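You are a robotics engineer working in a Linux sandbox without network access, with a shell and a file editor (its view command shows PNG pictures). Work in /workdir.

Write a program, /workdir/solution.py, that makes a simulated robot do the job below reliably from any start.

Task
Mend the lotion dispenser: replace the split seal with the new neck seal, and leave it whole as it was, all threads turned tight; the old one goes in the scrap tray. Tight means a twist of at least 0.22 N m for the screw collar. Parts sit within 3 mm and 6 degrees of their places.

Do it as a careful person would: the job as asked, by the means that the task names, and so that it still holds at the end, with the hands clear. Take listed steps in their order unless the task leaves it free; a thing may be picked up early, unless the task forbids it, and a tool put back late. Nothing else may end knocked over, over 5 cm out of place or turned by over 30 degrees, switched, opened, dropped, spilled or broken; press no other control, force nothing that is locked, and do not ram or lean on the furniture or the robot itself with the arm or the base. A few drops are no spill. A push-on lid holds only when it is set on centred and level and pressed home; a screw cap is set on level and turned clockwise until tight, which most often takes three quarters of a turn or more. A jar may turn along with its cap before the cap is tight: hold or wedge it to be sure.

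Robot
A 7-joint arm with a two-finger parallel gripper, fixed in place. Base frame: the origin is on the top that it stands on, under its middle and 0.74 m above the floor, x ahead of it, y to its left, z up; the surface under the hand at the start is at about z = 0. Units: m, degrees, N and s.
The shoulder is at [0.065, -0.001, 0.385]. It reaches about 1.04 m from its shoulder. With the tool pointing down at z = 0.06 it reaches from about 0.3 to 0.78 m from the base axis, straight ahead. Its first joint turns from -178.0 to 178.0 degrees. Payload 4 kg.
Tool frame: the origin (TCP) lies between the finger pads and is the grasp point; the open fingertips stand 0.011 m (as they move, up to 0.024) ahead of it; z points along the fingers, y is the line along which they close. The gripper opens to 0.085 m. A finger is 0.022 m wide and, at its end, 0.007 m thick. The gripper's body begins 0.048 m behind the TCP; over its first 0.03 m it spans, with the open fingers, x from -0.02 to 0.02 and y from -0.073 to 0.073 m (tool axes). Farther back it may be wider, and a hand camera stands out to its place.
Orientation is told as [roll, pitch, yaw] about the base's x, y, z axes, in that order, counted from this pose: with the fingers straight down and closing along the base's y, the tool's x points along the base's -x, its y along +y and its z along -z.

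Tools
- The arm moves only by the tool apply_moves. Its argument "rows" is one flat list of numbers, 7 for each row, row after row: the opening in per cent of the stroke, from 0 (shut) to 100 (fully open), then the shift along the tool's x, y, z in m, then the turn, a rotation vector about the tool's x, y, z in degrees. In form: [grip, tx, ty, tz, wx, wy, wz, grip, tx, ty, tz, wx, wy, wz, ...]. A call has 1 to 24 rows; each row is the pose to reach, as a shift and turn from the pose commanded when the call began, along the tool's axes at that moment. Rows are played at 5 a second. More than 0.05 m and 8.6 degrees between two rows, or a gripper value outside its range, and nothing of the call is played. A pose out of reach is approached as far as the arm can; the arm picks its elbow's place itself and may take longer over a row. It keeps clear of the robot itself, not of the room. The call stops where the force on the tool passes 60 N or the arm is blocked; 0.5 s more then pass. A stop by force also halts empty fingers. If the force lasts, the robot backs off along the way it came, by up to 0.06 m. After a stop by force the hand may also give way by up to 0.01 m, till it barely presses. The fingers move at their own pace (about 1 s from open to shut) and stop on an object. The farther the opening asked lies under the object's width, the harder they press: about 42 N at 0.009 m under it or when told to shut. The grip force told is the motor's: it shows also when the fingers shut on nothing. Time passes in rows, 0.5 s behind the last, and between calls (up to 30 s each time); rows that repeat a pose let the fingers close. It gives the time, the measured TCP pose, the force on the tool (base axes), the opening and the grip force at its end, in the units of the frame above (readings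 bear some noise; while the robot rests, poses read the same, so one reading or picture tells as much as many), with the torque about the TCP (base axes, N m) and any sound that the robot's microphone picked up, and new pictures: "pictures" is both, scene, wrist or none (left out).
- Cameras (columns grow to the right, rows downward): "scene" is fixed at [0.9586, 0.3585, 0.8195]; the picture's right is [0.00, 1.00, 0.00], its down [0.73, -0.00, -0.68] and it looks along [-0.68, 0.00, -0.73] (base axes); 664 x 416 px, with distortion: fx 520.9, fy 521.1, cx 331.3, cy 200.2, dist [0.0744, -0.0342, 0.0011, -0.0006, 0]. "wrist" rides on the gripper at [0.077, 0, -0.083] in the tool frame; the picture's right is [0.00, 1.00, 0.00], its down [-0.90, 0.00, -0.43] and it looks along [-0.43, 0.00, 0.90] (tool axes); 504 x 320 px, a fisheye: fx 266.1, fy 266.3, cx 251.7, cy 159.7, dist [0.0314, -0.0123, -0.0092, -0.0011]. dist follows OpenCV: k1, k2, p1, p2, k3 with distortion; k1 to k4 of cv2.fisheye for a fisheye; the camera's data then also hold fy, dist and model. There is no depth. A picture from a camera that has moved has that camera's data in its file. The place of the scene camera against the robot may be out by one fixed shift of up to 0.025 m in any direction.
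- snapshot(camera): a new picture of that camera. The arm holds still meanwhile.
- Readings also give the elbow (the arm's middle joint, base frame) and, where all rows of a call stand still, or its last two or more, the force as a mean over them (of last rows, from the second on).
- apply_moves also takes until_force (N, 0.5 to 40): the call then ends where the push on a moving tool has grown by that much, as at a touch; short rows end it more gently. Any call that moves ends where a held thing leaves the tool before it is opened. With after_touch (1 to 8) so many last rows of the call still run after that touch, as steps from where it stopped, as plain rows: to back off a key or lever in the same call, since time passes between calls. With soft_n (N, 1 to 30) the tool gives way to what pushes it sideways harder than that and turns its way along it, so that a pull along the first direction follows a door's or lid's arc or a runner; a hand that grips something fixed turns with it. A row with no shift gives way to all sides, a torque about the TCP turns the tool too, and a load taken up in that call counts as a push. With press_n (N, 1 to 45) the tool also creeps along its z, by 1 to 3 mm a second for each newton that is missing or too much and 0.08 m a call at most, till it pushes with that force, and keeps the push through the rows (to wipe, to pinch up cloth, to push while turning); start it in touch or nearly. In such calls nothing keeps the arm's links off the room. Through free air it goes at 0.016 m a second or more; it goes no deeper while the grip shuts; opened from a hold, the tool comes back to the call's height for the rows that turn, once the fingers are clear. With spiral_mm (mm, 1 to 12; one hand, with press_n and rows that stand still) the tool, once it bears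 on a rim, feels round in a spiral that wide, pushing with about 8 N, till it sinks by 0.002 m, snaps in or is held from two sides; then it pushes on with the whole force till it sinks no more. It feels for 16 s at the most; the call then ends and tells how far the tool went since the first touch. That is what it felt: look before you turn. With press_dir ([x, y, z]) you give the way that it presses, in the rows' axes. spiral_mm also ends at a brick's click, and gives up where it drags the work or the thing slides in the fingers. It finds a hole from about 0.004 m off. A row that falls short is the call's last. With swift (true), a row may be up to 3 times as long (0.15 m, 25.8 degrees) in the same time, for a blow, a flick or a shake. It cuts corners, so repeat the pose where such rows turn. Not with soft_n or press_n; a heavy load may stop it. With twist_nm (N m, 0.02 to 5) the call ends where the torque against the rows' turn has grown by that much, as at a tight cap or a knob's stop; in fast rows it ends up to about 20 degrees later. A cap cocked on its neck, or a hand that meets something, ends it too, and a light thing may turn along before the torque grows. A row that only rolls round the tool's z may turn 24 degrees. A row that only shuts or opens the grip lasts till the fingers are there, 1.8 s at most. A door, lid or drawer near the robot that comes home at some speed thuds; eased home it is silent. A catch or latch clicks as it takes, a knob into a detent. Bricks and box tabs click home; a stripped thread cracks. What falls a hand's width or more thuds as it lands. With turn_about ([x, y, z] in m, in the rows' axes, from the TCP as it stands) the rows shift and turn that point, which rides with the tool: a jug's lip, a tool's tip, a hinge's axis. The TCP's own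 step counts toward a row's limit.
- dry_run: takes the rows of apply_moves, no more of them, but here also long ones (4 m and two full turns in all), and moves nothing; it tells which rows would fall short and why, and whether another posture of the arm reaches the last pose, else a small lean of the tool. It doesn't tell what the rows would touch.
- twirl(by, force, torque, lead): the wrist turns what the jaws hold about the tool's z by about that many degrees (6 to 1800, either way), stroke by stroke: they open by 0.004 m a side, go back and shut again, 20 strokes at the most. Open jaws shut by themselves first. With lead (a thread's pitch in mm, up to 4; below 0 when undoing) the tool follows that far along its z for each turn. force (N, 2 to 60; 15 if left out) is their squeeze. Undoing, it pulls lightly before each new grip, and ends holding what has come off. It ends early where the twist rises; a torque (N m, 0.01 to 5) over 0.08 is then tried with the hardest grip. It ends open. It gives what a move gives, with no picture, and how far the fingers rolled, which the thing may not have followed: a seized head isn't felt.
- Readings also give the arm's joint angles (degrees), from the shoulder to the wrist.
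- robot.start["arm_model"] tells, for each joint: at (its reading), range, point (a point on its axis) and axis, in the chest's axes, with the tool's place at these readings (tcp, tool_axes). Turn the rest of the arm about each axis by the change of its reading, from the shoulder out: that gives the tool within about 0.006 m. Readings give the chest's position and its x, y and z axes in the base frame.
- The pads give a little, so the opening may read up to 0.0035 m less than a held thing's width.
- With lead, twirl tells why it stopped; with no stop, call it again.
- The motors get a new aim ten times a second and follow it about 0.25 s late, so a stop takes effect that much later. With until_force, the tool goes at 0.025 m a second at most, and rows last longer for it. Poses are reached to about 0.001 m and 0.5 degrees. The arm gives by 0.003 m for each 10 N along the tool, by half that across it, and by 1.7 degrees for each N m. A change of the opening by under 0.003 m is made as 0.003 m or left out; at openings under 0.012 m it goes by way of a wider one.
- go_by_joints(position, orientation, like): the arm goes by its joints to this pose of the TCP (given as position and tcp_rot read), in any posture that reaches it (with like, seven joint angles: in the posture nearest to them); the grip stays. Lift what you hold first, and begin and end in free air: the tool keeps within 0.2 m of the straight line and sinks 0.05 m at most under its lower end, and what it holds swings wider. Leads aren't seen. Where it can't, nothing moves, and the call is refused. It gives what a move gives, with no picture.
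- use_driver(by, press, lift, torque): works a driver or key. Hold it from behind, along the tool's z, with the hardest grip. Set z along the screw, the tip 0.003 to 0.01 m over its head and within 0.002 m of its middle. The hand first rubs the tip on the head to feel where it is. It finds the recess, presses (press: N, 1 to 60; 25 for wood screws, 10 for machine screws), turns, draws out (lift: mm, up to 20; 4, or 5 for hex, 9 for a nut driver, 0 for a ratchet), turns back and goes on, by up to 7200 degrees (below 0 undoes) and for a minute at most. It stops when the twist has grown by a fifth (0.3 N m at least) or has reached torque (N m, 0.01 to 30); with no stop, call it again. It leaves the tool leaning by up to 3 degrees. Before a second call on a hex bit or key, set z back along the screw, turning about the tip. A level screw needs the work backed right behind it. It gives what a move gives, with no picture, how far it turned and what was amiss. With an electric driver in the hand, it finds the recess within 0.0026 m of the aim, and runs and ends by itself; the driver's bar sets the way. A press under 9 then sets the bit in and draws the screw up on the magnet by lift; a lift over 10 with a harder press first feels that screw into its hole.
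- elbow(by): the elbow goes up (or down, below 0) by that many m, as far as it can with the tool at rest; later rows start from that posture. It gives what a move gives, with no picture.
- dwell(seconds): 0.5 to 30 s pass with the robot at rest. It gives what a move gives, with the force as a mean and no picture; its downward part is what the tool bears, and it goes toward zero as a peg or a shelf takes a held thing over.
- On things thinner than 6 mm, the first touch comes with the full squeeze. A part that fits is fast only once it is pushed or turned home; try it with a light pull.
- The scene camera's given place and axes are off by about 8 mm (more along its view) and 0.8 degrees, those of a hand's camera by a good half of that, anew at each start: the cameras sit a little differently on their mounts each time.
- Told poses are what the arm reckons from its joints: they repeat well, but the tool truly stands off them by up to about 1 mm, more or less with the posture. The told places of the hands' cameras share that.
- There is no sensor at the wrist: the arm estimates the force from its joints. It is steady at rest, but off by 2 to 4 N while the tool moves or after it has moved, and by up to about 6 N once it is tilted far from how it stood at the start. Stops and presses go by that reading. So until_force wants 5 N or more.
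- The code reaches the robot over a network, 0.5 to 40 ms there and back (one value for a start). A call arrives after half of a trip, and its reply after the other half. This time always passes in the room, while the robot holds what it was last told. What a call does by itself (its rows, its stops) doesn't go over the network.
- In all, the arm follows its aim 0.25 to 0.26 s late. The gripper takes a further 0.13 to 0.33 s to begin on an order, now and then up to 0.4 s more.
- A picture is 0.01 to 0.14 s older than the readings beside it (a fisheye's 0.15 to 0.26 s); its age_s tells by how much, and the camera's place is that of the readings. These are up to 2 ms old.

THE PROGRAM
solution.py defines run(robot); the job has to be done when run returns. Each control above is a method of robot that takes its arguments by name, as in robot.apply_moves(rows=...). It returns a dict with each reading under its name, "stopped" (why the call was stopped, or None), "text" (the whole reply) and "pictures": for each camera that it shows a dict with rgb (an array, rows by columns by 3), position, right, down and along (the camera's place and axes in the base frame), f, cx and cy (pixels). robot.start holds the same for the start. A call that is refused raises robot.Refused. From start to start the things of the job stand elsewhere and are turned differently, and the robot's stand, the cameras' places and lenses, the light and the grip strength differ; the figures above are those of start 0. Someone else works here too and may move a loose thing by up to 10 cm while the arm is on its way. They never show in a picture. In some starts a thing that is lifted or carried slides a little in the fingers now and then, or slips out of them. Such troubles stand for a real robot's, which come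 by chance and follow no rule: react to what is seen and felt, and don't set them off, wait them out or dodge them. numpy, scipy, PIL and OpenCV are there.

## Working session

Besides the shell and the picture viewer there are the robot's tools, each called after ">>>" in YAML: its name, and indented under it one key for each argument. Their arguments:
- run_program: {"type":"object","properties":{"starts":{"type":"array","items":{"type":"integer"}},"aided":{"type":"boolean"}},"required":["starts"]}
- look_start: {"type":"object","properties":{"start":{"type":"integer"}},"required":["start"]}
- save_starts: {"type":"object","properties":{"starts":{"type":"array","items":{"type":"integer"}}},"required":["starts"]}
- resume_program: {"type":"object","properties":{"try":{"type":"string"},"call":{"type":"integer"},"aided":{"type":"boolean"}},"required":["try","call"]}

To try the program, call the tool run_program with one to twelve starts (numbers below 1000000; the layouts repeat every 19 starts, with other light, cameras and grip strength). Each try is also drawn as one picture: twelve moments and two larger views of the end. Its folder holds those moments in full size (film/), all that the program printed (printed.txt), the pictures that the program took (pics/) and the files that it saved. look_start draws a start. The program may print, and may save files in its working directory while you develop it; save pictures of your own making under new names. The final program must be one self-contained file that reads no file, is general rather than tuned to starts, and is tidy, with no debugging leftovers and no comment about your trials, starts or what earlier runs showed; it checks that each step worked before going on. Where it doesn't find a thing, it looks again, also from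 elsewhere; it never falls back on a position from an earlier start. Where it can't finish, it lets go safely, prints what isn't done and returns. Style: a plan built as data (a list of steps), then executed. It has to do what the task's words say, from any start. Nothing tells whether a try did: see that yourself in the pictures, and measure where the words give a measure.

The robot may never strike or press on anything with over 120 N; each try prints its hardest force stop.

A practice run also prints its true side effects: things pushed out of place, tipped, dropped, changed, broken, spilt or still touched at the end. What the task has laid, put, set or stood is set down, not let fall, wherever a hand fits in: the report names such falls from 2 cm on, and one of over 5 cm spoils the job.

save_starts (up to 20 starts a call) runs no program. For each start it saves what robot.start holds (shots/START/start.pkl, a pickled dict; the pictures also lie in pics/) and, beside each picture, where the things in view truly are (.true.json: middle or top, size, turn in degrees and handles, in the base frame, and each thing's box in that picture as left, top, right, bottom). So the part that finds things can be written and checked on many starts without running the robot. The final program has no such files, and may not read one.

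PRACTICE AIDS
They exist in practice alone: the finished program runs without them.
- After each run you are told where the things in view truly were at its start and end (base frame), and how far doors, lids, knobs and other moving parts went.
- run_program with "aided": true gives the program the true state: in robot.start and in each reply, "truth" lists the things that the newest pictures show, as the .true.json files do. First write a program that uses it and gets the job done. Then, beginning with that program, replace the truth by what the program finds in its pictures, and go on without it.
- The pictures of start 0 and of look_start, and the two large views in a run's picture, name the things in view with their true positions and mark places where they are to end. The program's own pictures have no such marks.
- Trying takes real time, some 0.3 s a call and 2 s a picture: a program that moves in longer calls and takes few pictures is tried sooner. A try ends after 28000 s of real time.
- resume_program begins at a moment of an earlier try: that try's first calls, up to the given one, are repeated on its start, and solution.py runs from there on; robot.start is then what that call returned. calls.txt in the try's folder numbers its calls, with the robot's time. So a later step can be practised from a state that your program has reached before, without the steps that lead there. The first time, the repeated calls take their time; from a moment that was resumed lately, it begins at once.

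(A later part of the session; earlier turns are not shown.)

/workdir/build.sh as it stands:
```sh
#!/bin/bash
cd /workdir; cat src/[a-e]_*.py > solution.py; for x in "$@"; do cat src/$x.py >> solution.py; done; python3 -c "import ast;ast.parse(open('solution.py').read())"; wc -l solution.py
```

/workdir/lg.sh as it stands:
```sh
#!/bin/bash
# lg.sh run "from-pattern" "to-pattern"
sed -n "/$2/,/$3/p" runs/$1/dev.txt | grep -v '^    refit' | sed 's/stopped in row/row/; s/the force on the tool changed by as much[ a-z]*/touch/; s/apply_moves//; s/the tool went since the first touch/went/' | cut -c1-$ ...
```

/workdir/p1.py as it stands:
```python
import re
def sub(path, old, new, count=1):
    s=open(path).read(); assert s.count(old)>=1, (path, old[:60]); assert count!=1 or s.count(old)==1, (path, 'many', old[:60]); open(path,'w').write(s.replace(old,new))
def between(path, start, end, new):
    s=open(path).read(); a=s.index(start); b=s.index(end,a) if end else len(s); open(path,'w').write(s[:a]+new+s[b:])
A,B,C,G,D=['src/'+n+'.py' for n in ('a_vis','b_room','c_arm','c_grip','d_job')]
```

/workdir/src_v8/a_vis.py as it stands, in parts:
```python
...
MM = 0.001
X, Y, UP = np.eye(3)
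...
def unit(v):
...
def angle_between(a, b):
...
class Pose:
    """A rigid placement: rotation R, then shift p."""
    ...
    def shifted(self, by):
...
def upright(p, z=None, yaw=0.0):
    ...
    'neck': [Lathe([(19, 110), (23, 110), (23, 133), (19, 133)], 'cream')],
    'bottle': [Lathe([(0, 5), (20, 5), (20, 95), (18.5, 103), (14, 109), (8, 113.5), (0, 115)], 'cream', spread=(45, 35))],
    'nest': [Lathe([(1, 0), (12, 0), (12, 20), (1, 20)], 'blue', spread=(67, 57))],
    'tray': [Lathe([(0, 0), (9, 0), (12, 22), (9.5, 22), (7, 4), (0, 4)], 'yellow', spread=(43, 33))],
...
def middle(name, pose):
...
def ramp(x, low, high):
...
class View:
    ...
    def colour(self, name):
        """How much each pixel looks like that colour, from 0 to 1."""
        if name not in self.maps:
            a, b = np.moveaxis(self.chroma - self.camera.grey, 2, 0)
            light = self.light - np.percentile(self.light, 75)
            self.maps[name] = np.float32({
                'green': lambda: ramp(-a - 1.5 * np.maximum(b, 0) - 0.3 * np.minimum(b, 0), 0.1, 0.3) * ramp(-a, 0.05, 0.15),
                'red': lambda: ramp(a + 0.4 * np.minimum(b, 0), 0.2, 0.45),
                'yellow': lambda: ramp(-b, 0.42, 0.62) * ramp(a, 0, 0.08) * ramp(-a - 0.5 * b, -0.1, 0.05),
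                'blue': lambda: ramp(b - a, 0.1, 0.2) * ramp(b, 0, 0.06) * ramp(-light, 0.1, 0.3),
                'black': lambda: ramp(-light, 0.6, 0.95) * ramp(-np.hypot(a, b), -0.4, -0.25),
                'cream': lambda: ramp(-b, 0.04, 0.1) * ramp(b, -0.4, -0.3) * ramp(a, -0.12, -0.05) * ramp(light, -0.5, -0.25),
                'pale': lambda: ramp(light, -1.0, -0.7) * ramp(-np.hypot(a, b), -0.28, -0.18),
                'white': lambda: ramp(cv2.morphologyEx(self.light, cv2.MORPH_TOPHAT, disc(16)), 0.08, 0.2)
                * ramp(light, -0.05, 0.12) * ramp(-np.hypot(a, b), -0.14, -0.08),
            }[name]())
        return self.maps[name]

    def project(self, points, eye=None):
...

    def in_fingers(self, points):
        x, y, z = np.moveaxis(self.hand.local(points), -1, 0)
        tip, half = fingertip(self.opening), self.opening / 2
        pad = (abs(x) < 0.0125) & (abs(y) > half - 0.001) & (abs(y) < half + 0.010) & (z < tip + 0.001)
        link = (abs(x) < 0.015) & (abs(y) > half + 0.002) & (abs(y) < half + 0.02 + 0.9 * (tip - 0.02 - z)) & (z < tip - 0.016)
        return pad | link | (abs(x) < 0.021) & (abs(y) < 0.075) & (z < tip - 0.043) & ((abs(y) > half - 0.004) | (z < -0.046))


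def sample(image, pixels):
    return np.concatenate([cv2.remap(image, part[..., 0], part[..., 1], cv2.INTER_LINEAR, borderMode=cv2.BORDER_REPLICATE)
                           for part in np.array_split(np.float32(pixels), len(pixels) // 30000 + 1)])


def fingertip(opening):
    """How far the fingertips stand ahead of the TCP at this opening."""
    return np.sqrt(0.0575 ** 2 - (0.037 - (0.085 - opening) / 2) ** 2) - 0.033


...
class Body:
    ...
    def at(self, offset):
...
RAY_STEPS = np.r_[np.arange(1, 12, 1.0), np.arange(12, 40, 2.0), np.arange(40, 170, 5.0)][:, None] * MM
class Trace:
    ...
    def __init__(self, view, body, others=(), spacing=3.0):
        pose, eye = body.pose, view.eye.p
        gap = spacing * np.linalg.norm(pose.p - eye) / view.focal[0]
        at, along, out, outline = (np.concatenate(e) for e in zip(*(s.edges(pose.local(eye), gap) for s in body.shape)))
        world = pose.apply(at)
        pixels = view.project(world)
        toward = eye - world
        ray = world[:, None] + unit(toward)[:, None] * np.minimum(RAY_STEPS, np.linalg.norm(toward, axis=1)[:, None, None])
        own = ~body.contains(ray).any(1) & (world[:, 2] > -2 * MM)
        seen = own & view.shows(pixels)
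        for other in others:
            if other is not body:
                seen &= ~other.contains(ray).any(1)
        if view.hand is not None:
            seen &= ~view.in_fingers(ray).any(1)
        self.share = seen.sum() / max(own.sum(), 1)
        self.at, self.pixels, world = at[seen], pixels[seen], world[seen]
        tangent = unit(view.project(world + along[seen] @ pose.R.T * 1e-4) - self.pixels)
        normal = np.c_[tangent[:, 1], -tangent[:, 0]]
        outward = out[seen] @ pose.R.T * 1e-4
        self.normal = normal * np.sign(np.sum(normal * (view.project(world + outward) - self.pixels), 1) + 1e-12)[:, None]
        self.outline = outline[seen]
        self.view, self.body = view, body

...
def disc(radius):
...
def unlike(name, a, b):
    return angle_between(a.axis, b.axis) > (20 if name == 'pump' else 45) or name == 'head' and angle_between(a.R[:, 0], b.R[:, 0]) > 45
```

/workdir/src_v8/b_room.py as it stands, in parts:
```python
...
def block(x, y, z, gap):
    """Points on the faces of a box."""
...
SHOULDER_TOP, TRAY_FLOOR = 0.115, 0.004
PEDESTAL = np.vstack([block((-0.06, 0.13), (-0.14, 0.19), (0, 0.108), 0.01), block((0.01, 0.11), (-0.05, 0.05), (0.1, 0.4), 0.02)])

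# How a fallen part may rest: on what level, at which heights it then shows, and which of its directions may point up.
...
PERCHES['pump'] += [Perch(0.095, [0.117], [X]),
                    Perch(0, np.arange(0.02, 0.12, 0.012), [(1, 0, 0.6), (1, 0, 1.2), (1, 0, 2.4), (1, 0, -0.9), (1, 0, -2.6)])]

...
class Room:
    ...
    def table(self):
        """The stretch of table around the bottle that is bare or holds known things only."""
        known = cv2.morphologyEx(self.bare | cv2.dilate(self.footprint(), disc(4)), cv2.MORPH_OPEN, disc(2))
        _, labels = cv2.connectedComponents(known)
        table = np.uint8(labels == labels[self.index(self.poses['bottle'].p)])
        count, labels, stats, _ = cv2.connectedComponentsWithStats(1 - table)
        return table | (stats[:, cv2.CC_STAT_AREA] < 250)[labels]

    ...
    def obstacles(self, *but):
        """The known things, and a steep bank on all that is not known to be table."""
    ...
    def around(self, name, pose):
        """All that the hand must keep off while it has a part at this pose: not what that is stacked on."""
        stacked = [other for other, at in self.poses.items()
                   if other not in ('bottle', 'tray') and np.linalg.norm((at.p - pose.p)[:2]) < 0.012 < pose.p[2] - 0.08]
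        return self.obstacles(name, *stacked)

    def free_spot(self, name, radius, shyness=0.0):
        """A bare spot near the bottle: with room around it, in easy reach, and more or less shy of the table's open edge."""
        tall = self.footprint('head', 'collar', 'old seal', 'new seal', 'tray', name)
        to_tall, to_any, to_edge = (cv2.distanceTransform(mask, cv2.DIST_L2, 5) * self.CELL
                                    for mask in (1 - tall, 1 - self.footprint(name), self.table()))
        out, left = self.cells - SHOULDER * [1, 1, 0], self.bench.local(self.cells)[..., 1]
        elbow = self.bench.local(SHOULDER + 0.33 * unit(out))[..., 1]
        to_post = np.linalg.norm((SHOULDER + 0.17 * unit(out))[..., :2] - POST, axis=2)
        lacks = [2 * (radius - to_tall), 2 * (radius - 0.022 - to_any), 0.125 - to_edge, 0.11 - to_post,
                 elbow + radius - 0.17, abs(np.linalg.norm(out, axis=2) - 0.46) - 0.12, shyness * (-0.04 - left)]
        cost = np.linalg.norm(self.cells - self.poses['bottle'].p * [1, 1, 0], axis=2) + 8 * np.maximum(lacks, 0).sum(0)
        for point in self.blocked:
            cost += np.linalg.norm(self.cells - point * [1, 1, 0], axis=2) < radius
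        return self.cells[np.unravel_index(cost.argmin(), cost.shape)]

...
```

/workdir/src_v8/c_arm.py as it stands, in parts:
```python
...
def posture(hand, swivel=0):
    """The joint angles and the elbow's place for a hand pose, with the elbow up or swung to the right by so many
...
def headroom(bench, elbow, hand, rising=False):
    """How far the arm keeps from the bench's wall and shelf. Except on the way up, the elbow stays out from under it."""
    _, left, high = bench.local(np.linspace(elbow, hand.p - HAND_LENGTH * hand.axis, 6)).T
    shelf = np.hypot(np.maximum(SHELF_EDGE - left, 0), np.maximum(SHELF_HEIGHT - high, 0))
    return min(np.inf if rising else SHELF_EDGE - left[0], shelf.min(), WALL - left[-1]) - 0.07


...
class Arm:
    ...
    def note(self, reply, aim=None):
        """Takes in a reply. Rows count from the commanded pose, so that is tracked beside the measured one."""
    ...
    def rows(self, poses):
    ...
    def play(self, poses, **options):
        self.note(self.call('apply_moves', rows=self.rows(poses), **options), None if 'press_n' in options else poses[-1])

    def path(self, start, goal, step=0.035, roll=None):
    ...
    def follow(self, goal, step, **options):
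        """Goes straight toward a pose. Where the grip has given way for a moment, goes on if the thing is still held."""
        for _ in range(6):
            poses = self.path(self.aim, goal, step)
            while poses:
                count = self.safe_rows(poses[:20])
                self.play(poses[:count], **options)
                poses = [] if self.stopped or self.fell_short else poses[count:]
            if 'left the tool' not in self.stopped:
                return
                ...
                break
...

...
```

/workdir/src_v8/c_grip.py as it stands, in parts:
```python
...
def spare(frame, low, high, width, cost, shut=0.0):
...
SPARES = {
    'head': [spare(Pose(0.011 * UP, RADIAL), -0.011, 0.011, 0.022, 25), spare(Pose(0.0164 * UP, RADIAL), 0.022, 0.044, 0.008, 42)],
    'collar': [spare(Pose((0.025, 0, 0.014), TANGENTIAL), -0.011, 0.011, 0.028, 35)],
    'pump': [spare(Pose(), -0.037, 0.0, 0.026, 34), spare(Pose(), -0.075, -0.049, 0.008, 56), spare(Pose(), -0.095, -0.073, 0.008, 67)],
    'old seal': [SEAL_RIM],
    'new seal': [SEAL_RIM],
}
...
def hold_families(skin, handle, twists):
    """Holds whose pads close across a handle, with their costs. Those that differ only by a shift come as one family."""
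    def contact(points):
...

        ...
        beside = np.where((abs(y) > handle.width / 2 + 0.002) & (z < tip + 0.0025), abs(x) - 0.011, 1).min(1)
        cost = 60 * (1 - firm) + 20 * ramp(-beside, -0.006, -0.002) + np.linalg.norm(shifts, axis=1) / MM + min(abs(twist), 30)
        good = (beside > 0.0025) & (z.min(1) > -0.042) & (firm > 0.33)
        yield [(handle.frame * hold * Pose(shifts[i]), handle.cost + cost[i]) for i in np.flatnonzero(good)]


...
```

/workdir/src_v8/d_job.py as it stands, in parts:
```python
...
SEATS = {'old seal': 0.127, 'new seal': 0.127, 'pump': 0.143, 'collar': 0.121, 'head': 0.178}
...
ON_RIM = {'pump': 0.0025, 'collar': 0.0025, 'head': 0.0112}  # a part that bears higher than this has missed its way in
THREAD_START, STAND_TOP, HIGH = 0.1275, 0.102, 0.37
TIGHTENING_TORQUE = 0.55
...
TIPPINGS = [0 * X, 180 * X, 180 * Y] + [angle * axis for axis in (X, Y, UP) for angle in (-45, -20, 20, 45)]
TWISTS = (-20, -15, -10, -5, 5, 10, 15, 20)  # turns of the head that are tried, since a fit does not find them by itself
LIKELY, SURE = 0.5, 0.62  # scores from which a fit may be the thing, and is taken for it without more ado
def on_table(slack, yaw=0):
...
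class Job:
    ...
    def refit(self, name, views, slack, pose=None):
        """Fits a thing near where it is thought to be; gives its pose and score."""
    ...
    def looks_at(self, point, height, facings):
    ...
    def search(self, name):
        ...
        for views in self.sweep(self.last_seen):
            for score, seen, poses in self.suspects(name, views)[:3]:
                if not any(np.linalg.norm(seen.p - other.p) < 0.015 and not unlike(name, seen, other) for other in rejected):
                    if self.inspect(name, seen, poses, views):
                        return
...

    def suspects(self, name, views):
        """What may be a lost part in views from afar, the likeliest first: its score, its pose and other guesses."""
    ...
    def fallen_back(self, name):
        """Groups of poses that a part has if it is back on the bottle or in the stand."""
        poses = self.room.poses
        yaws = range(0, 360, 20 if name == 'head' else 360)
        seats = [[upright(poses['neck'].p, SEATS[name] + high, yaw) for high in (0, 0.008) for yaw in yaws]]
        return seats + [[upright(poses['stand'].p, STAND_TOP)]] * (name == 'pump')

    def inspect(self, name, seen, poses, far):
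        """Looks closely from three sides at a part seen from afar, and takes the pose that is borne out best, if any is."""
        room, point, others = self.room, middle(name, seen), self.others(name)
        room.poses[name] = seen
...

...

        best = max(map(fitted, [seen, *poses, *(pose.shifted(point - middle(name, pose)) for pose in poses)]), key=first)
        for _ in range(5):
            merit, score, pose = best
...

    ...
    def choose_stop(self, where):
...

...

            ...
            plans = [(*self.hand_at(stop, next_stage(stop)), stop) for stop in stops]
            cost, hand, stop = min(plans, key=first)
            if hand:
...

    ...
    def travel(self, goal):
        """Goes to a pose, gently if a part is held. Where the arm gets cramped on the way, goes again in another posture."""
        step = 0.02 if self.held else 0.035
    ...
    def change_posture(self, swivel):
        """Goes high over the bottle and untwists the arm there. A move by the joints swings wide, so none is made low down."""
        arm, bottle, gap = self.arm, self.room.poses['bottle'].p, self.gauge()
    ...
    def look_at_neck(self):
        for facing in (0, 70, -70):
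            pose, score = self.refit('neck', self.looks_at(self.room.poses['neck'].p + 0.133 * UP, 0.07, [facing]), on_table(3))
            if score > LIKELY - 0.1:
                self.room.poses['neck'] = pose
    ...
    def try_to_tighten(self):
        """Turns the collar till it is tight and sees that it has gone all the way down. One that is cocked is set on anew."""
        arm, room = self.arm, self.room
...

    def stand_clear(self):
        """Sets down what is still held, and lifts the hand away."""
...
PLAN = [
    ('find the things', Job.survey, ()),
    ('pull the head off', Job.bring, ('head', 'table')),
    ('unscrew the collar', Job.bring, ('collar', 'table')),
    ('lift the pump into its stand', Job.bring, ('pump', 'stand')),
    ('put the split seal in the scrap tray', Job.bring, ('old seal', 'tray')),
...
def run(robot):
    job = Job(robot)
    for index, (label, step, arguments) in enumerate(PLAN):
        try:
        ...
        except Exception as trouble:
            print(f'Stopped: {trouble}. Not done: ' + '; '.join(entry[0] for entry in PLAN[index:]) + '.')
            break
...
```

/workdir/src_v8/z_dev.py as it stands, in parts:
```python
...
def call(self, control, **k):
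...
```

```bash
cd /workdir; cat > p22.py <<'E'
from p1 import *
sub(A,"""(14, 109), (8, 113.5), (0, 115)], 'cream', spread=(45, 35))],""","""(14, 109), (8, 113.5), (0, 115)], 'cream',
                     spread=(45, 35))],""")
between(A,"            self.maps[name] = np.float32({","        return self.maps[name]","""            self.maps[name] = np.float32({
                'green': lambda: (ramp(-a - 1.5 * np.maximum(b, 0) - 0.3 * np.minimum(b, 0), 0.1, 0.3)
                                  * ramp(-a, 0.05, 0.15)),
                'red': lambda: ramp(a + 0.4 * np.minimum(b, 0), 0.2, 0.45),
                'yellow': lambda: ramp(-b, 0.42, 0.62) * ramp(a, 0, 0.08) * ramp(-a - 0.5 * b, -0.1, 0.05),
                'blue': lambda: ramp(b - a, 0.1, 0.2) * ramp(b, 0, 0.06) * ramp(-light, 0.1, 0.3),
                'black': lambda: ramp(-light, 0.6, 0.95) * ramp(-np.hypot(a, b), -0.4, -0.25),
                'pale': lambda: ramp(light, -1.0, -0.7) * ramp(-np.hypot(a, b), -0.28, -0.18),
                'white': lambda: (ramp(cv2.morphologyEx(self.light, cv2.MORPH_TOPHAT, disc(16)), 0.08, 0.2)
                                  * ramp(light, -0.05, 0.12) * ramp(-np.hypot(a, b), -0.14, -0.08)),
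            }[name]())
""")
between(A,"    def in_fingers(self, points):","def fingertip(",'''    def in_fingers(self, points):
        local = self.hand.local(points)
        x, y, z = abs(local[..., 0]), abs(local[..., 1]), local[..., 2]
        tip, half = fingertip(self.opening), self.opening / 2
        pad = (x < 0.0125) & (y > half - 0.001) & (y < half + 0.010) & (z < tip + 0.001)
        link = (x < 0.015) & (y > half + 0.002) & (y < half + 0.02 + 0.9 * (tip - 0.02 - z)) & (z < tip - 0.016)
        palm = (x < 0.021) & (y < 0.075) & (z < tip - 0.043) & ((y > half - 0.004) | (z < -0.046))
        return pad | link | palm


def sample(image, pixels):
    parts = np.array_split(np.float32(pixels), len(pixels) // 30000 + 1)
    return np.concatenate([cv2.remap(image, p[..., 0], p[..., 1], cv2.INTER_LINEAR, borderMode=cv2.BORDER_REPLICATE)
                           for p in parts])


''')
sub(A,"""        ray = world[:, None] + unit(toward)[:, None] * np.minimum(RAY_STEPS, np.linalg.norm(toward, axis=1)[:, None, None])
""","""        steps = np.minimum(RAY_STEPS, np.linalg.norm(toward, axis=1)[:, None, None])
        ray = world[:, None] + unit(toward)[:, None] * steps
""")
sub(A,"""        outward = out[seen] @ pose.R.T * 1e-4
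        self.normal = normal * np.sign(np.sum(normal * (view.project(world + outward) - self.pixels), 1) + 1e-12)[:, None]
""","""        outward = view.project(world + out[seen] @ pose.R.T * 1e-4) - self.pixels
        self.normal = normal * np.sign(np.sum(normal * outward, 1) + 1e-12)[:, None]
""")
sub(A,"""    return angle_between(a.axis, b.axis) > (20 if name == 'pump' else 45) or name == 'head' and angle_between(a.R[:, 0], b.R[:, 0]) > 45
""","""    \"\"\"Whether two poses of a part are turned quite differently.\"\"\"
    if name == 'head' and angle_between(a.R[:, 0], b.R[:, 0]) > 45:
        return True
    return angle_between(a.axis, b.axis) > (20 if name == 'pump' else 45)
""")
sub(B,"""(0, 0.108), 0.01), block(""","""(0, 0.108), 0.01),
                      block(""")
sub(B,"""[(1, 0, 0.6), (1, 0, 1.2), (1, 0, 2.4), (1, 0, -0.9), (1, 0, -2.6)])]""","""[(1, 0, z) for z in (0.6, 1.2, 2.4, -0.9, -2.6)])]""")
sub(B,"""        stacked = [other for other, at in self.poses.items()
                   if other not in ('bottle', 'tray') and np.linalg.norm((at.p - pose.p)[:2]) < 0.012 < pose.p[2] - 0.08]
""","""        if pose.p[2] < 0.092:
            return self.obstacles(name)
        stacked = [other for other, at in self.poses.items()
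                   if other not in ('bottle', 'tray') and np.linalg.norm((at.p - pose.p)[:2]) < 0.012]
""")
sub(B,"A bare spot near the bottle: with room around it, in easy reach, and more or less shy of the table's open edge.","A bare spot near the bottle, with room around it, in easy reach and more or less shy of the open edge.")
sub(B,"        count, labels, stats, _ = cv2.connectedComponentsWithStats(1 - table)","        _, labels, stats, _ = cv2.connectedComponentsWithStats(1 - table)")
sub(C,"How far the arm keeps from the bench's wall and shelf. Except on the way up, the elbow stays out from under it.","How far the arm keeps from the wall and the shelf. Except on the way up, the elbow stays out from under it.")
sub(C,"""        self.note(self.call('apply_moves', rows=self.rows(poses), **options), None if 'press_n' in options else poses[-1])
""","""        reply = self.call('apply_moves', rows=self.rows(poses), **options)
        self.note(reply, None if 'press_n' in options else poses[-1])
""")
sub(C,"Goes straight toward a pose. Where the grip has given way for a moment, goes on if the thing is still held.","Goes straight toward a pose. Where the grip gives way for a moment, goes on if the thing is still held.")
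sub(G,"""0.022, 25), spare(Pose(0.0164""","""0.022, 25),
             spare(Pose(0.0164""")
sub(G,"""0.026, 34), spare(Pose(), -0.075, -0.049, 0.008, 56), spare(""","""0.026, 34),
             spare(Pose(), -0.075, -0.049, 0.008, 56),
             spare(""")
sub(G,"Holds whose pads close across a handle, with their costs. Those that differ only by a shift come as one family.","Holds whose pads close across a handle, with their costs. Those that differ by a shift only are one family.")
sub(G,"""        cost = 60 * (1 - firm) + 20 * ramp(-beside, -0.006, -0.002) + np.linalg.norm(shifts, axis=1) / MM + min(abs(twist), 30)
""","""        odd = np.linalg.norm(shifts, axis=1) / MM + min(abs(twist), 30)
        cost = 60 * (1 - firm) + 20 * ramp(-beside, -0.006, -0.002) + odd
""")
sub(D,"# turns of the head that are tried, since a fit does not find them by itself","# turns of the head to try, as a fit does not find them by itself")
sub(D,"""            for score, seen, poses in self.suspects(name, views)[:3]:
                if not any(np.linalg.norm(seen.p - other.p) < 0.015 and not unlike(name, seen, other) for other in rejected):
""","""            for _, seen, poses in self.suspects(name, views)[:3]:
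                if all(np.linalg.norm(seen.p - other.p) > 0.015 or unlike(name, seen, other) for other in rejected):
""")
sub(D,"Looks closely from three sides at a part seen from afar, and takes the pose that is borne out best, if any is.","Looks closely from three sides at a part seen from afar, and takes the pose borne out best, if any is.")
sub(D,"""        best = max(map(fitted, [seen, *poses, *(pose.shifted(point - middle(name, pose)) for pose in poses)]), key=first)
""","""        centred = [pose.shifted(point - middle(name, pose)) for pose in poses]
        best = max(map(fitted, [seen, *poses, *centred]), key=first)
""")
sub(D,"Goes to a pose, gently if a part is held. Where the arm gets cramped on the way, goes again in another posture.","Goes to a pose, gently if a part is held. Where the arm gets cramped, goes again in another posture.")
sub(D,"Goes high over the bottle and untwists the arm there. A move by the joints swings wide, so none is made low down.","Goes high over the bottle and untwists the arm there, since a move by the joints swings wide.")
sub(D,"""            pose, score = self.refit('neck', self.looks_at(self.room.poses['neck'].p + 0.133 * UP, 0.07, [facing]), on_table(3))
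""","""            views = self.looks_at(self.room.poses['neck'].p + NECK_TOP * UP, 0.07, [facing])
            pose, score = self.refit('neck', views, on_table(3))
""")
sub(D,"THREAD_START, STAND_TOP, HIGH = 0.1275, 0.102, 0.37","THREAD_START, NECK_TOP, STAND_TOP, HIGH = 0.1275, 0.133, 0.102, 0.37")
sub(D,"Turns the collar till it is tight and sees that it has gone all the way down. One that is cocked is set on anew.","Turns the collar till it is tight and sees that it is all the way down. A cocked one is set on anew.")
between(D,"        poses = self.room.poses\n        views = self.looks_at(upright(poses['collar'].p, 0.14).p, 0.085, (60, -60))","    def stand_clear",'''        poses = self.room.poses
        views = self.looks_at(upright(poses['collar'].p, 0.14).p, 0.085, (60, -60))
        poses['collar'], _ = self.refit('collar', views, on_table(3), upright(poses['collar'].p, SEATS['collar']))
        axis = poses['collar'].p
        poses['bottle'], _ = self.refit('bottle', views, on_table(0.3, 3), upright(axis, 0, poses['bottle'].yaw))
        poses['pump'], _ = self.refit('pump', views, on_table(0.7), upright(axis, SEATS['pump']))

''')
sub(D,"            cost, hand, stop = min(plans, key=first)","            _, hand, stop = min(plans, key=first)")
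sub(D,"""    for index, (label, step, arguments) in enumerate(PLAN):""","""    for index, (_, step, arguments) in enumerate(PLAN):""")
sub(D,"""'; '.join(entry[0] for entry in PLAN[index:])""","""'; '.join(label for label, *_ in PLAN[index:])""")
E
grep -n "cream" src/[a-e]_*.py | cut -c1-160; python3 p22.py; ./build.sh; awk 'length>120{print FILENAME":"FNR": "$0}' src/[a-e]_*.py; python3 unused.py
```

```text
src/a_vis.py:204:    'neck': [Lathe([(19, 110), (23, 110), (23, 133), (19, 133)], 'cream')],
src/a_vis.py:205:    'bottle': [Lathe([(0, 5), (20, 5), (20, 95), (18.5, 103), (14, 109), (8, 113.5), (0, 115)], 'cream', spread=(45, 35))],
src/a_vis.py:291:                'cream': lambda: ramp(-b, 0.04, 0.1) * ramp(b, -0.4, -0.3) * ramp(a, -0.12, -0.05) * ramp(light, -0.5, -0.25),
src/a_vis.py:413:        if colour in ('shaded', 'cream'):
src/b_room.py:145:            if SHAPES[other][0].colour in (own, 'cream' if own == 'white' else own):
1919 solution.py
def run
```

```bash
cd /workdir; ./build.sh z_dev y_inject
```

```text
2029 solution.py
```

>>> run_program:
  starts: [243,245,246,247,248,249,250,251,252,253,254,255]
  aided: true

```text
start 243: the program ran to its end; ended at 797 s after 427 calls; force stops 0; side effects: none; picture: runs/046_start243/film.png
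truly, at the start (base frame, m): neck seal middle [0.625, -0.01, 0.008], turned -2.0 degrees; lotion pump middle [0.45, 0.01, 0.12], turned 0.0 degrees; screw collar middle [0.45, 0.01, 0.135], turned 0.0 degrees; pump head middle [0.47, 0.01, 0.189], turned 0.0 degrees; scrap top [0.652, -0.134, 0.004], turned 18.0 degrees; dispenser leaflet middle [0.732, 0.268, 0.133], turned -10.0 degrees; bulk lotion bottle middle [0.45, 0.01, 0.069], turned 0.0 degrees
truly, at the end (base frame, m): lotion pump middle [0.449, 0.009, 0.119], turned -10.0 degrees; screw collar middle [0.45, 0.009, 0.135], turned -86.0 degrees; pump head middle [0.469, 0.009, 0.189], turned 0.0 degrees; split seal middle [0.654, -0.135, 0.012], turned -44.0 degrees; scrap top [0.652, -0.134, 0.004], turned 18.0 degrees; bulk lotion bottle middle [0.45, 0.009, 0.069], turned 0.0 degrees; scrap tray middle [0.652, -0.134, 0.011], turned 18.0 degrees
  collar: injected drop
  pump: the pump does not go down into its place
  head: injected drop
  head: the arm would come too near the shelf
The dispenser is mended.

start 245: the program ran to its end; ended at 625 s after 364 calls; force stops 0; side effects: none; picture: runs/046_start245/film.png
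truly, at the start (base frame, m): neck seal middle [0.36, 0.509, 0.008], turned -130.0 degrees; lotion pump middle [0.311, 0.396, 0.12], turned 45.0 degrees; screw collar middle [0.311, 0.396, 0.135], turned 45.0 degrees; pump head middle [0.325, 0.41, 0.189], turned 45.0 degrees; scrap top [0.498, 0.551, 0.004], turned -41.0 degrees; bulk lotion bottle middle [0.311, 0.396, 0.069], turned 45.0 degrees
truly, at the end (base frame, m): lotion pump middle [0.312, 0.395, 0.119], turned 45.0 degrees; screw collar middle [0.311, 0.396, 0.135], turned 172.0 degrees; pump head middle [0.326, 0.409, 0.189], turned 44.0 degrees; split seal middle [0.499, 0.553, 0.012], turned 40.0 degrees; scrap top [0.498, 0.551, 0.004], turned -41.0 degrees; bulk lotion bottle middle [0.311, 0.396, 0.069], turned 44.0 degrees; scrap tray middle [0.498, 0.551, 0.011], turned -41.0 degrees; dispenser leaflet middle [0.374, 0.752, 0.133], turned 39.0 degrees
  new seal: injected drop
  head: injected drop
The dispenser is mended.

start 246: the program ran to its end; ended at 881 s after 498 calls; force stops 0; side effects: lp seal old was dropped, not set down; picture: runs/046_start246/film.png
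truly, at the start (base frame, m): neck seal middle [0.689, 0.256, 0.008], turned 52.0 degrees; lotion pump middle [0.55, 0.21, 0.12], turned 0.0 degrees; screw collar middle [0.55, 0.21, 0.135], turned 0.0 degrees; pump head middle [0.57, 0.21, 0.189], turned 0.0 degrees; scrap top [0.759, 0.129, 0.004], turned 56.0 degrees
truly, at the end (base frame, m): neck seal middle [0.689, 0.256, 0.008], turned 52.0 degrees; lotion pump middle [0.39, 0.209, 0.079], turned 179.0 degrees; screw collar middle [0.415, 0.351, 0.014], turned 14.0 degrees; pump head middle [0.519, 0.38, 0.011], turned 39.0 degrees; split seal middle [0.529, 0.06, 0.01], turned 95.0 degrees; scrap top [0.481, 0.069, 0.014], turned -11.0 degrees; scrap tray middle [0.48, 0.07, 0.021], turned -11.0 degrees; bulk lotion bottle middle [0.55, 0.21, 0.069], turned 0.0 degrees
  collar: injected drop
  pump: injected drop
  pump: the arm would come too near the shelf
  pump: the arm would come too near the shelf
  pump: the arm would come too near the shelf
  pump: the arm would come too near the shelf
  pump: the arm would come too near the shelf
  pump: the arm would come too near the shelf
  pump: the arm would come too near the shelf
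  pump: the arm would come too near the shelf
  pump: it has slipped out of the fingers
  old seal: injected drop
Stopped: the tray is not to be seen. Not done: put the split seal in the scrap tray; look at the open neck; fit the new seal; put the pump back; set the collar on; turn the collar tight; look at the stem; press the head on.

start 247: the program ran to its end; ended at 594 s after 312 calls; force stops 0; side effects: none; picture: runs/046_start247/film.png
truly, at the start (base frame, m): neck seal middle [0.49, 0.397, 0.008], turned -154.0 degrees; lotion pump middle [0.311, 0.325, 0.12], turned 45.0 degrees; screw collar middle [0.311, 0.325, 0.135], turned 45.0 degrees; pump head middle [0.325, 0.339, 0.189], turned 45.0 degrees; scrap top [0.538, 0.505, 0.004], turned 62.0 degrees; bulk lotion bottle middle [0.311, 0.325, 0.069], turned 45.0 degrees
truly, at the end (base frame, m): lotion pump middle [0.31, 0.325, 0.119], turned 55.0 degrees; screw collar middle [0.311, 0.325, 0.135], turned 169.0 degrees; pump head middle [0.324, 0.339, 0.189], turned 45.0 degrees; split seal middle [0.541, 0.506, 0.012], turned 51.0 degrees; scrap top [0.538, 0.505, 0.004], turned 62.0 degrees; bulk lotion bottle middle [0.311, 0.325, 0.069], turned 46.0 degrees; dispenser leaflet middle [0.289, 0.618, 0.133], turned 39.0 degrees; scrap tray middle [0.538, 0.505, 0.011], turned 62.0 degrees
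  pump: it has slipped out of the fingers
The dispenser is mended.

start 248: the program ran to its end; ended at 1584 s after 866 calls; force stops 0; side effects: none; picture: runs/046_start248/film.png
truly, at the start (base frame, m): neck seal middle [0.588, 0.044, 0.008], turned 134.0 degrees; lotion pump middle [0.5, 0.16, 0.12], turned 0.0 degrees; screw collar middle [0.5, 0.16, 0.135], turned 0.0 degrees; pump head middle [0.52, 0.16, 0.189], turned 0.0 degrees; scrap top [0.749, 0.117, 0.004], turned 9.0 degrees; bulk lotion bottle middle [0.5, 0.16, 0.069], turned 0.0 degrees
truly, at the end (base frame, m): lotion pump middle [0.501, 0.159, 0.119], turned 0.0 degrees; screw collar middle [0.501, 0.159, 0.135], turned -136.0 degrees; pump head middle [0.521, 0.159, 0.189], turned 0.0 degrees; split seal middle [0.751, 0.117, 0.012], turned -8.0 degrees; scrap top [0.75, 0.117, 0.004], turned 9.0 degrees; bulk lotion bottle middle [0.501, 0.159, 0.069], turned 1.0 degrees; scrap tray middle [0.75, 0.117, 0.011], turned 9.0 degrees; dispenser leaflet middle [0.729, 0.42, 0.133], turned 13.0 degrees
  head: it has slipped out of the fingers
  head: it has slipped out of the fingers
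  collar: injected drop
  collar: injected drop
  head: injected drop
The dispenser is mended.

start 249: the program ran to its end; ended at 905 s after 485 calls; force stops 0; side effects: none; picture: runs/046_start249/film.png
truly, at the start (base frame, m): neck seal middle [0.523, 0.449, 0.008], turned 7.0 degrees; lotion pump middle [0.382, 0.396, 0.12], turned 45.0 degrees; screw collar middle [0.382, 0.396, 0.135], turned 45.0 degrees; pump head middle [0.396, 0.41, 0.189], turned 45.0 degrees; scrap top [0.534, 0.631, 0.004], turned 34.0 degrees
truly, at the end (base frame, m): lotion pump middle [0.383, 0.395, 0.119], turned -74.0 degrees; screw collar middle [0.383, 0.396, 0.135], turned -13.0 degrees; pump head middle [0.397, 0.409, 0.189], turned 45.0 degrees; split seal middle [0.535, 0.634, 0.012], turned 47.0 degrees; scrap top [0.534, 0.631, 0.004], turned 34.0 degrees; bulk lotion bottle middle [0.383, 0.396, 0.069], turned 45.0 degrees; dispenser leaflet middle [0.304, 0.739, 0.133], turned 41.0 degrees; scrap tray middle [0.534, 0.631, 0.011], turned 34.0 degrees
  collar: injected drop
  pump: injected drop
  head: injected drop
The dispenser is mended.

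start 250: the program ran to its end; ended at 1573 s after 763 calls; force stops 0; side effects: none; picture: runs/046_start250/film.png
truly, at the start (base frame, m): neck seal middle [0.5, 0.387, 0.008], turned -167.0 degrees; lotion pump middle [0.311, 0.396, 0.12], turned 45.0 degrees; screw collar middle [0.311, 0.396, 0.135], turned 45.0 degrees; pump head middle [0.325, 0.41, 0.189], turned 45.0 degrees; scrap top [0.407, 0.55, 0.004], turned 60.0 degrees; bulk lotion bottle middle [0.311, 0.396, 0.069], turned 45.0 degrees
truly, at the end (base frame, m): neck seal middle [0.311, 0.395, 0.135], turned -153.0 degrees; lotion pump middle [0.1, 0.142, 0.017], turned -164.0 degrees; screw collar middle [0.458, 0.324, 0.014], turned -157.0 degrees; pump head middle [0.173, 0.485, 0.011], turned 106.0 degrees; split seal middle [0.406, 0.551, 0.012], turned 103.0 degrees; scrap top [0.407, 0.55, 0.004], turned 60.0 degrees; bulk lotion bottle middle [0.311, 0.396, 0.069], turned 45.0 degrees; dispenser leaflet middle [0.351, 0.788, 0.133], turned 38.0 degrees; scrap tray middle [0.407, 0.55, 0.011], turned 60.0 degrees
  head: injected drop
  pump: injected drop
  old seal: injected drop
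  pump: injected drop
Stopped: the pump is not to be seen. Not done: put the pump back; set the collar on; turn the collar tight; look at the stem; press the head on.

start 251: the program ran to its end; ended at 1344 s after 628 calls; force stops 0; side effects: lp seal on the floor; picture: runs/046_start251/film.png
truly, at the start (base frame, m): neck seal middle [0.511, -0.112, 0.008], turned 65.0 degrees; lotion pump middle [0.45, 0.11, 0.12], turned 0.0 degrees; screw collar middle [0.45, 0.11, 0.135], turned 0.0 degrees; pump head middle [0.47, 0.11, 0.189], turned 0.0 degrees; scrap top [0.715, 0.195, 0.004], turned 30.0 degrees; bulk lotion bottle middle [0.45, 0.11, 0.069], turned 0.0 degrees
truly, at the end (base frame, m): lotion pump middle [0.291, 0.109, 0.079], turned 38.0 degrees; screw collar middle [0.434, -0.054, 0.014], turned 157.0 degrees; pump head middle [0.645, 0.097, 0.011], turned 10.0 degrees; split seal middle [0.715, 0.198, 0.012], turned 18.0 degrees; scrap top [0.715, 0.196, 0.004], turned 31.0 degrees; dispenser leaflet middle [0.674, 0.423, 0.133], turned -3.0 degrees; bulk lotion bottle middle [0.45, 0.11, 0.069], turned 0.0 degrees; scrap tray middle [0.715, 0.196, 0.011], turned 31.0 degrees
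  pump: injected drop
  new seal: injected drop
Stopped: the new seal is not to be seen. Not done: fit the new seal; put the pump back; set the collar on; turn the collar tight; look at the stem; press the head on.

start 252: the program ran to its end; ended at 872 s after 495 calls; force stops 0; side effects: none; picture: runs/046_start252/film.png
truly, at the start (base frame, m): neck seal middle [0.329, 0.662, 0.008], turned 50.0 degrees; lotion pump middle [0.24, 0.467, 0.12], turned 45.0 degrees; screw collar middle [0.24, 0.467, 0.135], turned 45.0 degrees; pump head middle [0.254, 0.481, 0.189], turned 45.0 degrees; scrap top [0.494, 0.578, 0.004], turned 42.0 degrees
truly, at the end (base frame, m): lotion pump middle [0.241, 0.466, 0.119], turned -98.0 degrees; screw collar middle [0.241, 0.467, 0.135], turned -98.0 degrees; pump head middle [0.255, 0.48, 0.189], turned 45.0 degrees; split seal middle [0.495, 0.58, 0.012], turned 29.0 degrees; scrap top [0.494, 0.578, 0.004], turned 42.0 degrees; bulk lotion bottle middle [0.241, 0.467, 0.069], turned 46.0 degrees; scrap tray middle [0.494, 0.578, 0.011], turned 42.0 degrees; dispenser leaflet middle [0.202, 0.821, 0.133], turned 49.0 degrees
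  collar: injected drop
  pump: injected drop
  new seal: injected drop
  collar: injected drop
The dispenser is mended.

start 253: the program ran to its end; ended at 332 s after 194 calls; force stops 0; side effects: lp collar on the floor; picture: runs/046_start253/film.png
truly, at the start (base frame, m): neck seal middle [0.577, -0.072, 0.008], turned 110.0 degrees; lotion pump middle [0.45, 0.01, 0.12], turned 0.0 degrees; screw collar middle [0.45, 0.01, 0.135], turned 0.0 degrees; pump head middle [0.47, 0.01, 0.189], turned 0.0 degrees; scrap top [0.677, -0.061, 0.004], turned 98.0 degrees; bulk lotion bottle middle [0.45, 0.01, 0.069], turned 0.0 degrees
truly, at the end (base frame, m): neck seal middle [0.577, -0.072, 0.008], turned 110.0 degrees; lotion pump middle [0.449, 0.009, 0.12], turned 0.0 degrees; screw collar middle [2.015, 0.062, -0.713], turned 29.0 degrees; pump head middle [0.47, -0.156, 0.011], turned -21.0 degrees; split seal middle [0.45, 0.01, 0.135], turned 0.0 degrees; scrap top [0.677, -0.061, 0.004], turned 98.0 degrees; dispenser leaflet middle [0.716, 0.263, 0.133], turned -4.0 degrees; bulk lotion bottle middle [0.45, 0.01, 0.069], turned 0.0 degrees
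  collar: injected drop
Stopped: the collar is not to be seen. Not done: unscrew the collar; lift the pump into its stand; put the split seal in the scrap tray; look at the open neck; fit the new seal; put the pump back; set the collar on; turn the collar tight; look at the stem; press the head on.

start 254: the program ran to its end; ended at 581 s after 322 calls; force stops 0; side effects: none; picture: runs/046_start254/film.png
truly, at the start (base frame, m): neck seal middle [0.577, -0.088, 0.008], turned 32.0 degrees; lotion pump middle [0.45, 0.06, 0.12], turned 0.0 degrees; screw collar middle [0.45, 0.06, 0.135], turned 0.0 degrees; pump head middle [0.47, 0.06, 0.189], turned 0.0 degrees; scrap top [0.682, 0.072, 0.004], turned -44.0 degrees; bulk lotion bottle middle [0.45, 0.06, 0.069], turned 0.0 degrees
truly, at the end (base frame, m): lotion pump middle [0.45, 0.059, 0.119], turned -3.0 degrees; screw collar middle [0.45, 0.06, 0.135], turned 100.0 degrees; pump head middle [0.47, 0.059, 0.189], turned -2.0 degrees; split seal middle [0.684, 0.072, 0.012], turned -3.0 degrees; scrap top [0.682, 0.072, 0.004], turned -44.0 degrees; bulk lotion bottle middle [0.45, 0.06, 0.069], turned -2.0 degrees; scrap tray middle [0.682, 0.072, 0.011], turned -44.0 degrees; dispenser leaflet middle [0.638, 0.348, 0.133], turned 1.0 degrees
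  collar: injected drop
  head: injected drop
The dispenser is mended.

start 255: the program ran to its end; ended at 1287 s after 685 calls; force stops 0; side effects: none; picture: runs/046_start255/film.png
truly, at the start (base frame, m): neck seal middle [0.543, -0.022, 0.008], turned -74.0 degrees; lotion pump middle [0.4, 0.11, 0.12], turned 0.0 degrees; screw collar middle [0.4, 0.11, 0.135], turned 0.0 degrees; pump head middle [0.42, 0.11, 0.189], turned 0.0 degrees; scrap top [0.669, 0.127, 0.004], turned -176.0 degrees; bulk lotion bottle middle [0.4, 0.11, 0.069], turned 0.0 degrees
truly, at the end (base frame, m): lotion pump middle [0.399, 0.109, 0.119], turned 67.0 degrees; screw collar middle [0.4, 0.109, 0.135], turned -99.0 degrees; pump head middle [0.419, 0.109, 0.189], turned 0.0 degrees; split seal middle [0.67, 0.131, 0.012], turned 56.0 degrees; scrap top [0.669, 0.127, 0.004], turned -176.0 degrees; bulk lotion bottle middle [0.4, 0.109, 0.069], turned 0.0 degrees; scrap tray middle [0.669, 0.127, 0.011], turned -176.0 degrees
  pump: injected drop
  pump: injected drop
  collar: injected drop
  head: injected drop
  head: the arm would come too near the shelf
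The dispenser is mended.
```

```bash
cd /workdir; grep -l CRASH runs/046_*/dev.txt; ./lg.sh 046_start246 "== lift the pump" "cpu" 210 | head -120
```

```text
== lift the pump into its stand #127 t=261.7
    choose_grip pump w22 lean 0D roll 0 strain 0 at [550.0, 209.0, 176.0]
    measure [26] pump 0.79 [549.6, 208.0, 143.0] err [-0.4, -1.0, 0.0] tilt 0.0/0
    choose_grip pump w22 lean 0D roll -0 strain 0 at [550.0, 208.0, 176.0]
    check_hold [27] pump in hand [-0.2, 0.1, 31.8] [-0.3, 0.3, 0.2] sc 0.78 w 0.0221 f 40.1 err [0.3, -1.0, 0.3] tilt 0.2/0
    choose_stop stand tilt 0 lean 0U roll -1 strain 0 at [388.0, 207.0, 134.0]
    #143 283.0   {'heard': 'thud'} [0.5138, 0.2076, 0.2824] [0.3, -1.4, -0.3] 0.0277
INJECT pump #148 from [-0.04, -0.0, 0.28] to [-0.111, 0.002, 0.116] tilt 95
>>   pump: injected drop
    recover #151 held None [514.0, 208.0, 328.0]
    inspect [34] #173 pump True [414.2, 208.7, 113.6] tilt 95 err [0.1, -0.7, -0.1] tilt 95.3/95
    choose_grip pump w22 lean 47D roll 12 strain 51 at [381.0, 212.0, 122.0]
    measure [35] pump 0.81 [416.4, 209.0, 113.6] err [2.3, -0.5, -0.1] tilt 95.3/95
    choose_grip pump w22 lean 52D roll 5 strain 52 at [383.0, 212.0, 121.0]
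    check_hold [36] pump in hand [-18.0, 0.3, 28.6] [-0.7, 47.0, 0.1] sc 0.75 w 0.0221 f 41.0 err [-1.6, 1.9, 1.8] tilt 97.4/95
    choose_stop stand tilt 0 lean 47U roll -156 strain 10 at [386.0, 215.0, 135.0]
    check_hold [37] pump in hand [-18.3, 0.5, 29.6] [-1.1, 43.7, 0.3] sc 0.81 w 0.0221 f 40.8 err [-2.4, -0.2, 0.0] tilt 3.6/4
>>   pump: the arm would come too near the shelf
    recover #197 held pump [387.0, 213.0, 239.0]
    choose_stop stand tilt 0 lean 44U roll -155 strain 10 at [387.0, 214.0, 136.0]
    check_hold [38] pump in hand [-18.5, 0.4, 29.7] [-1.5, 43.4, 0.5] sc 0.77 w 0.0221 f 40.8 err [-1.4, -0.2, 0.5] tilt 0.4/1
>>   pump: the arm would come too near the shelf
    recover #203 held pump [387.0, 213.0, 239.0]
    choose_stop stand tilt 0 lean 43U roll -154 strain 10 at [387.0, 213.0, 136.0]
    check_hold [39] pump in hand [-18.7, 0.0, 29.8] [-1.6, 43.4, 0.5] sc 0.75 w 0.0221 f 40.8 err [-0.7, -0.4, 0.7] tilt 0.1/1
>>   pump: the arm would come too near the shelf
    recover #210 held pump [387.0, 213.0, 232.0]
    choose_stop stand tilt 0 lean 43U roll -154 strain 10 at [387.0, 213.0, 136.0]
    check_hold [40] pump in hand [-18.4, -0.0, 29.7] [-1.6, 43.4, 0.5] sc 0.74 w 0.0221 f 40.7 err [-1.3, -0.4, 0.6] tilt 0.1/1
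>>   pump: the arm would come too near the shelf
    recover #217 held pump [387.0, 214.0, 231.0]
    choose_stop stand tilt 0 lean 43U roll -154 strain 10 at [387.0, 213.0, 136.0]
    check_hold [41] pump in hand [-18.2, 0.2, 29.6] [-1.7, 43.4, 0.6] sc 0.73 w 0.0221 f 40.8 err [-0.6, -0.4, -0.0] tilt 0.5/1
>>   pump: the arm would come too near the shelf
    recover #224 held pump [387.0, 213.0, 231.0]
    choose_stop stand tilt 0 lean 43U roll -154 strain 10 at [387.0, 213.0, 136.0]
    check_hold [42] pump in hand [-18.3, -0.1, 29.4] [-1.5, 43.2, 0.5] sc 0.71 w 0.0221 f 41.2 err [-0.9, -0.3, 0.9] tilt 0.1/0
>>   pump: the arm would come too near the shelf
    recover #231 held pump [386.0, 213.0, 232.0]
    choose_stop stand tilt 0 lean 43U roll -154 strain 10 at [387.0, 213.0, 136.0]
    check_hold [43] pump in hand [-18.1, -0.3, 29.2] [-1.5, 43.1, 0.5] sc 0.70 w 0.0221 f 40.9 err [-0.6, -0.1, 0.8] tilt 0.1/0
>>   pump: the arm would come too near the shelf
    recover #238 held pump [386.0, 213.0, 231.0]
    choose_stop stand tilt 0 lean 43U roll -154 strain 10 at [386.0, 213.0, 136.0]
    check_hold [44] pump in hand [-18.1, -0.3, 29.3] [-1.5, 43.3, 0.5] sc 0.71 w 0.0221 f 40.6 err [-0.1, 0.2, 0.7] tilt 0.3/1
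>>   pump: the arm would come too near the shelf
    recover #245 held pump [386.0, 213.0, 231.0]
    choose_stop stand tilt 0 lean 43U roll -154 strain 10 at [386.0, 213.0, 136.0]
    check_hold [45] pump in hand [-18.8, -0.2, 29.8] [-1.4, 43.3, 0.5] sc 0.74 w 0.0221 f 40.5 err [-0.1, -0.0, 0.2] tilt 0.1/0
    #250 476.0  row 1: the held thing left the tool; the commande {} [0.3868, 0.2128, 0.2396] [1.3, -0.1, 0.0] 0.0
>>   pump: it has slipped out of the fingers
    recover #257 held None [378.0, 242.0, 272.0]
    inspect [51] #279 pump True [390.5, 208.6, 102.0] tilt 0 err [-0.5, -0.4, -1.0] tilt 0.0/0
    choose_grip pump w22 lean 0D roll 0 strain 0 at [391.0, 209.0, 135.0]
    measure [52] pump 0.82 [390.6, 208.6, 102.0] err [-0.4, -0.4, -1.0] tilt 0.0/0
    choose_grip pump w22 lean 0D roll -0 strain 0 at [391.0, 209.0, 135.0]
    check_hold [53] pump in hand [-0.4, 0.8, 33.7] [0.1, 0.5, -0.2] sc 0.63 w 0.0216 f 41.5 err [0.1, -1.2, 0.2] tilt 0.6/1
    choose_stop stand tilt 0 lean 1U roll 0 strain 0 at [388.0, 207.0, 136.0]
    check_hold [54] pump in hand [-0.5, 0.3, 33.9] [0.0, 0.4, -0.2] sc 0.65 w 0.0216 f 40.8 err [-0.6, -1.0, 0.0] tilt 0.2/0
    lower 0.3
    measure [55] pump 0.81 [389.7, 208.1, 102.0] err [-0.3, -0.9, -1.0] tilt 0.0/0
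== put the split seal in the scrap tray #302 t=572.9
    choose_grip old seal w45 lean 5U roll -0 strain 0 at [548.0, 209.0, 157.0]
    measure [56] old seal 0.93 [549.2, 207.7, 127.0] err [-0.8, -1.3, -0.2] tilt 0.0/0
    choose_grip old seal w45 lean 5U roll -0 strain 0 at [548.0, 207.0, 157.0]
    #310 585.4  row 2: the held thing left the tool; the commande {} [0.5473, 0.2072, 0.1568] [0.0, 0.5, -0.6] 0.0484
    check_hold [57] old seal in hand [-1.7, -0.0, 31.0] [0.1, 5.1, 0.3] sc 0.89 w 0.0403 f 4.2 err [-0.6, -0.6, -0.6] tilt 0.2/1
    choose_stop tray tilt 0 lean 5U roll 0 strain 0 at [759.0, 133.0, 35.0]
INJECT old seal #323 from [0.21, -0.08, 0.07] to [0.201, -0.116, 0.012] tilt 180
>>   old seal: injected drop
    recover #326 held None [756.0, 132.0, 120.0]
    inspect [64] #350 old seal True [752.7, 97.3, 19.6] tilt 180 err [-0.3, -0.7, -0.2] tilt 180.0/180
    choose_grip old seal w45 lean 40U roll -123 strain 10 at [749.0, 100.0, 27.0]
    measure [65] old seal 0.93 [752.6, 97.1, 19.6] err [-0.5, -0.9, -0.2] tilt 180.0/180
    choose_grip old seal w45 lean 40U roll -123 strain 10 at [749.0, 100.0, 27.0]
    #360 679.0  row 2: the held thing left the tool; the commande {} [0.7498, 0.1, 0.0278] [0.1, -0.6, 0.6] 0.0395
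    check_hold [66] old seal in hand [-2.0, 0.4, 9.8] [-0.9, -143.1, -1.7] sc 0.72 w 0.0389 f 8.9 err [-1.8, -1.5, -0.2] tilt 176.5/180
    choose_stop tray tilt 180 lean 37U roll -109 strain 7 at [757.0, 136.0, 29.0]
    check_hold [67] old seal in hand [-1.8, 0.6, 10.0] [-1.3, -142.2, -2.9] sc 0.74 w 0.0389 f 8.7 err [-1.7, -1.9, -0.3] tilt 178.9/177
>> Stopped: the tray is not to be seen. Not done: put the split seal in the scrap tray; look at the open neck; fit the new seal; put the pump back; set the collar on; turn the collar tight; look at the stem; pr
    choose_stop table tilt 90 lean 52D roll 5 strain 19 at [538.0, -3.0, 28.0]
    #493 874.6   {'heard': 'thud'} [0.536, 0.0735, 0.1189] [-0.6, -0.3, -1.5] 0.0389
cpu 169 calls 498 headroom (np.float64(-0.005), 192)
```

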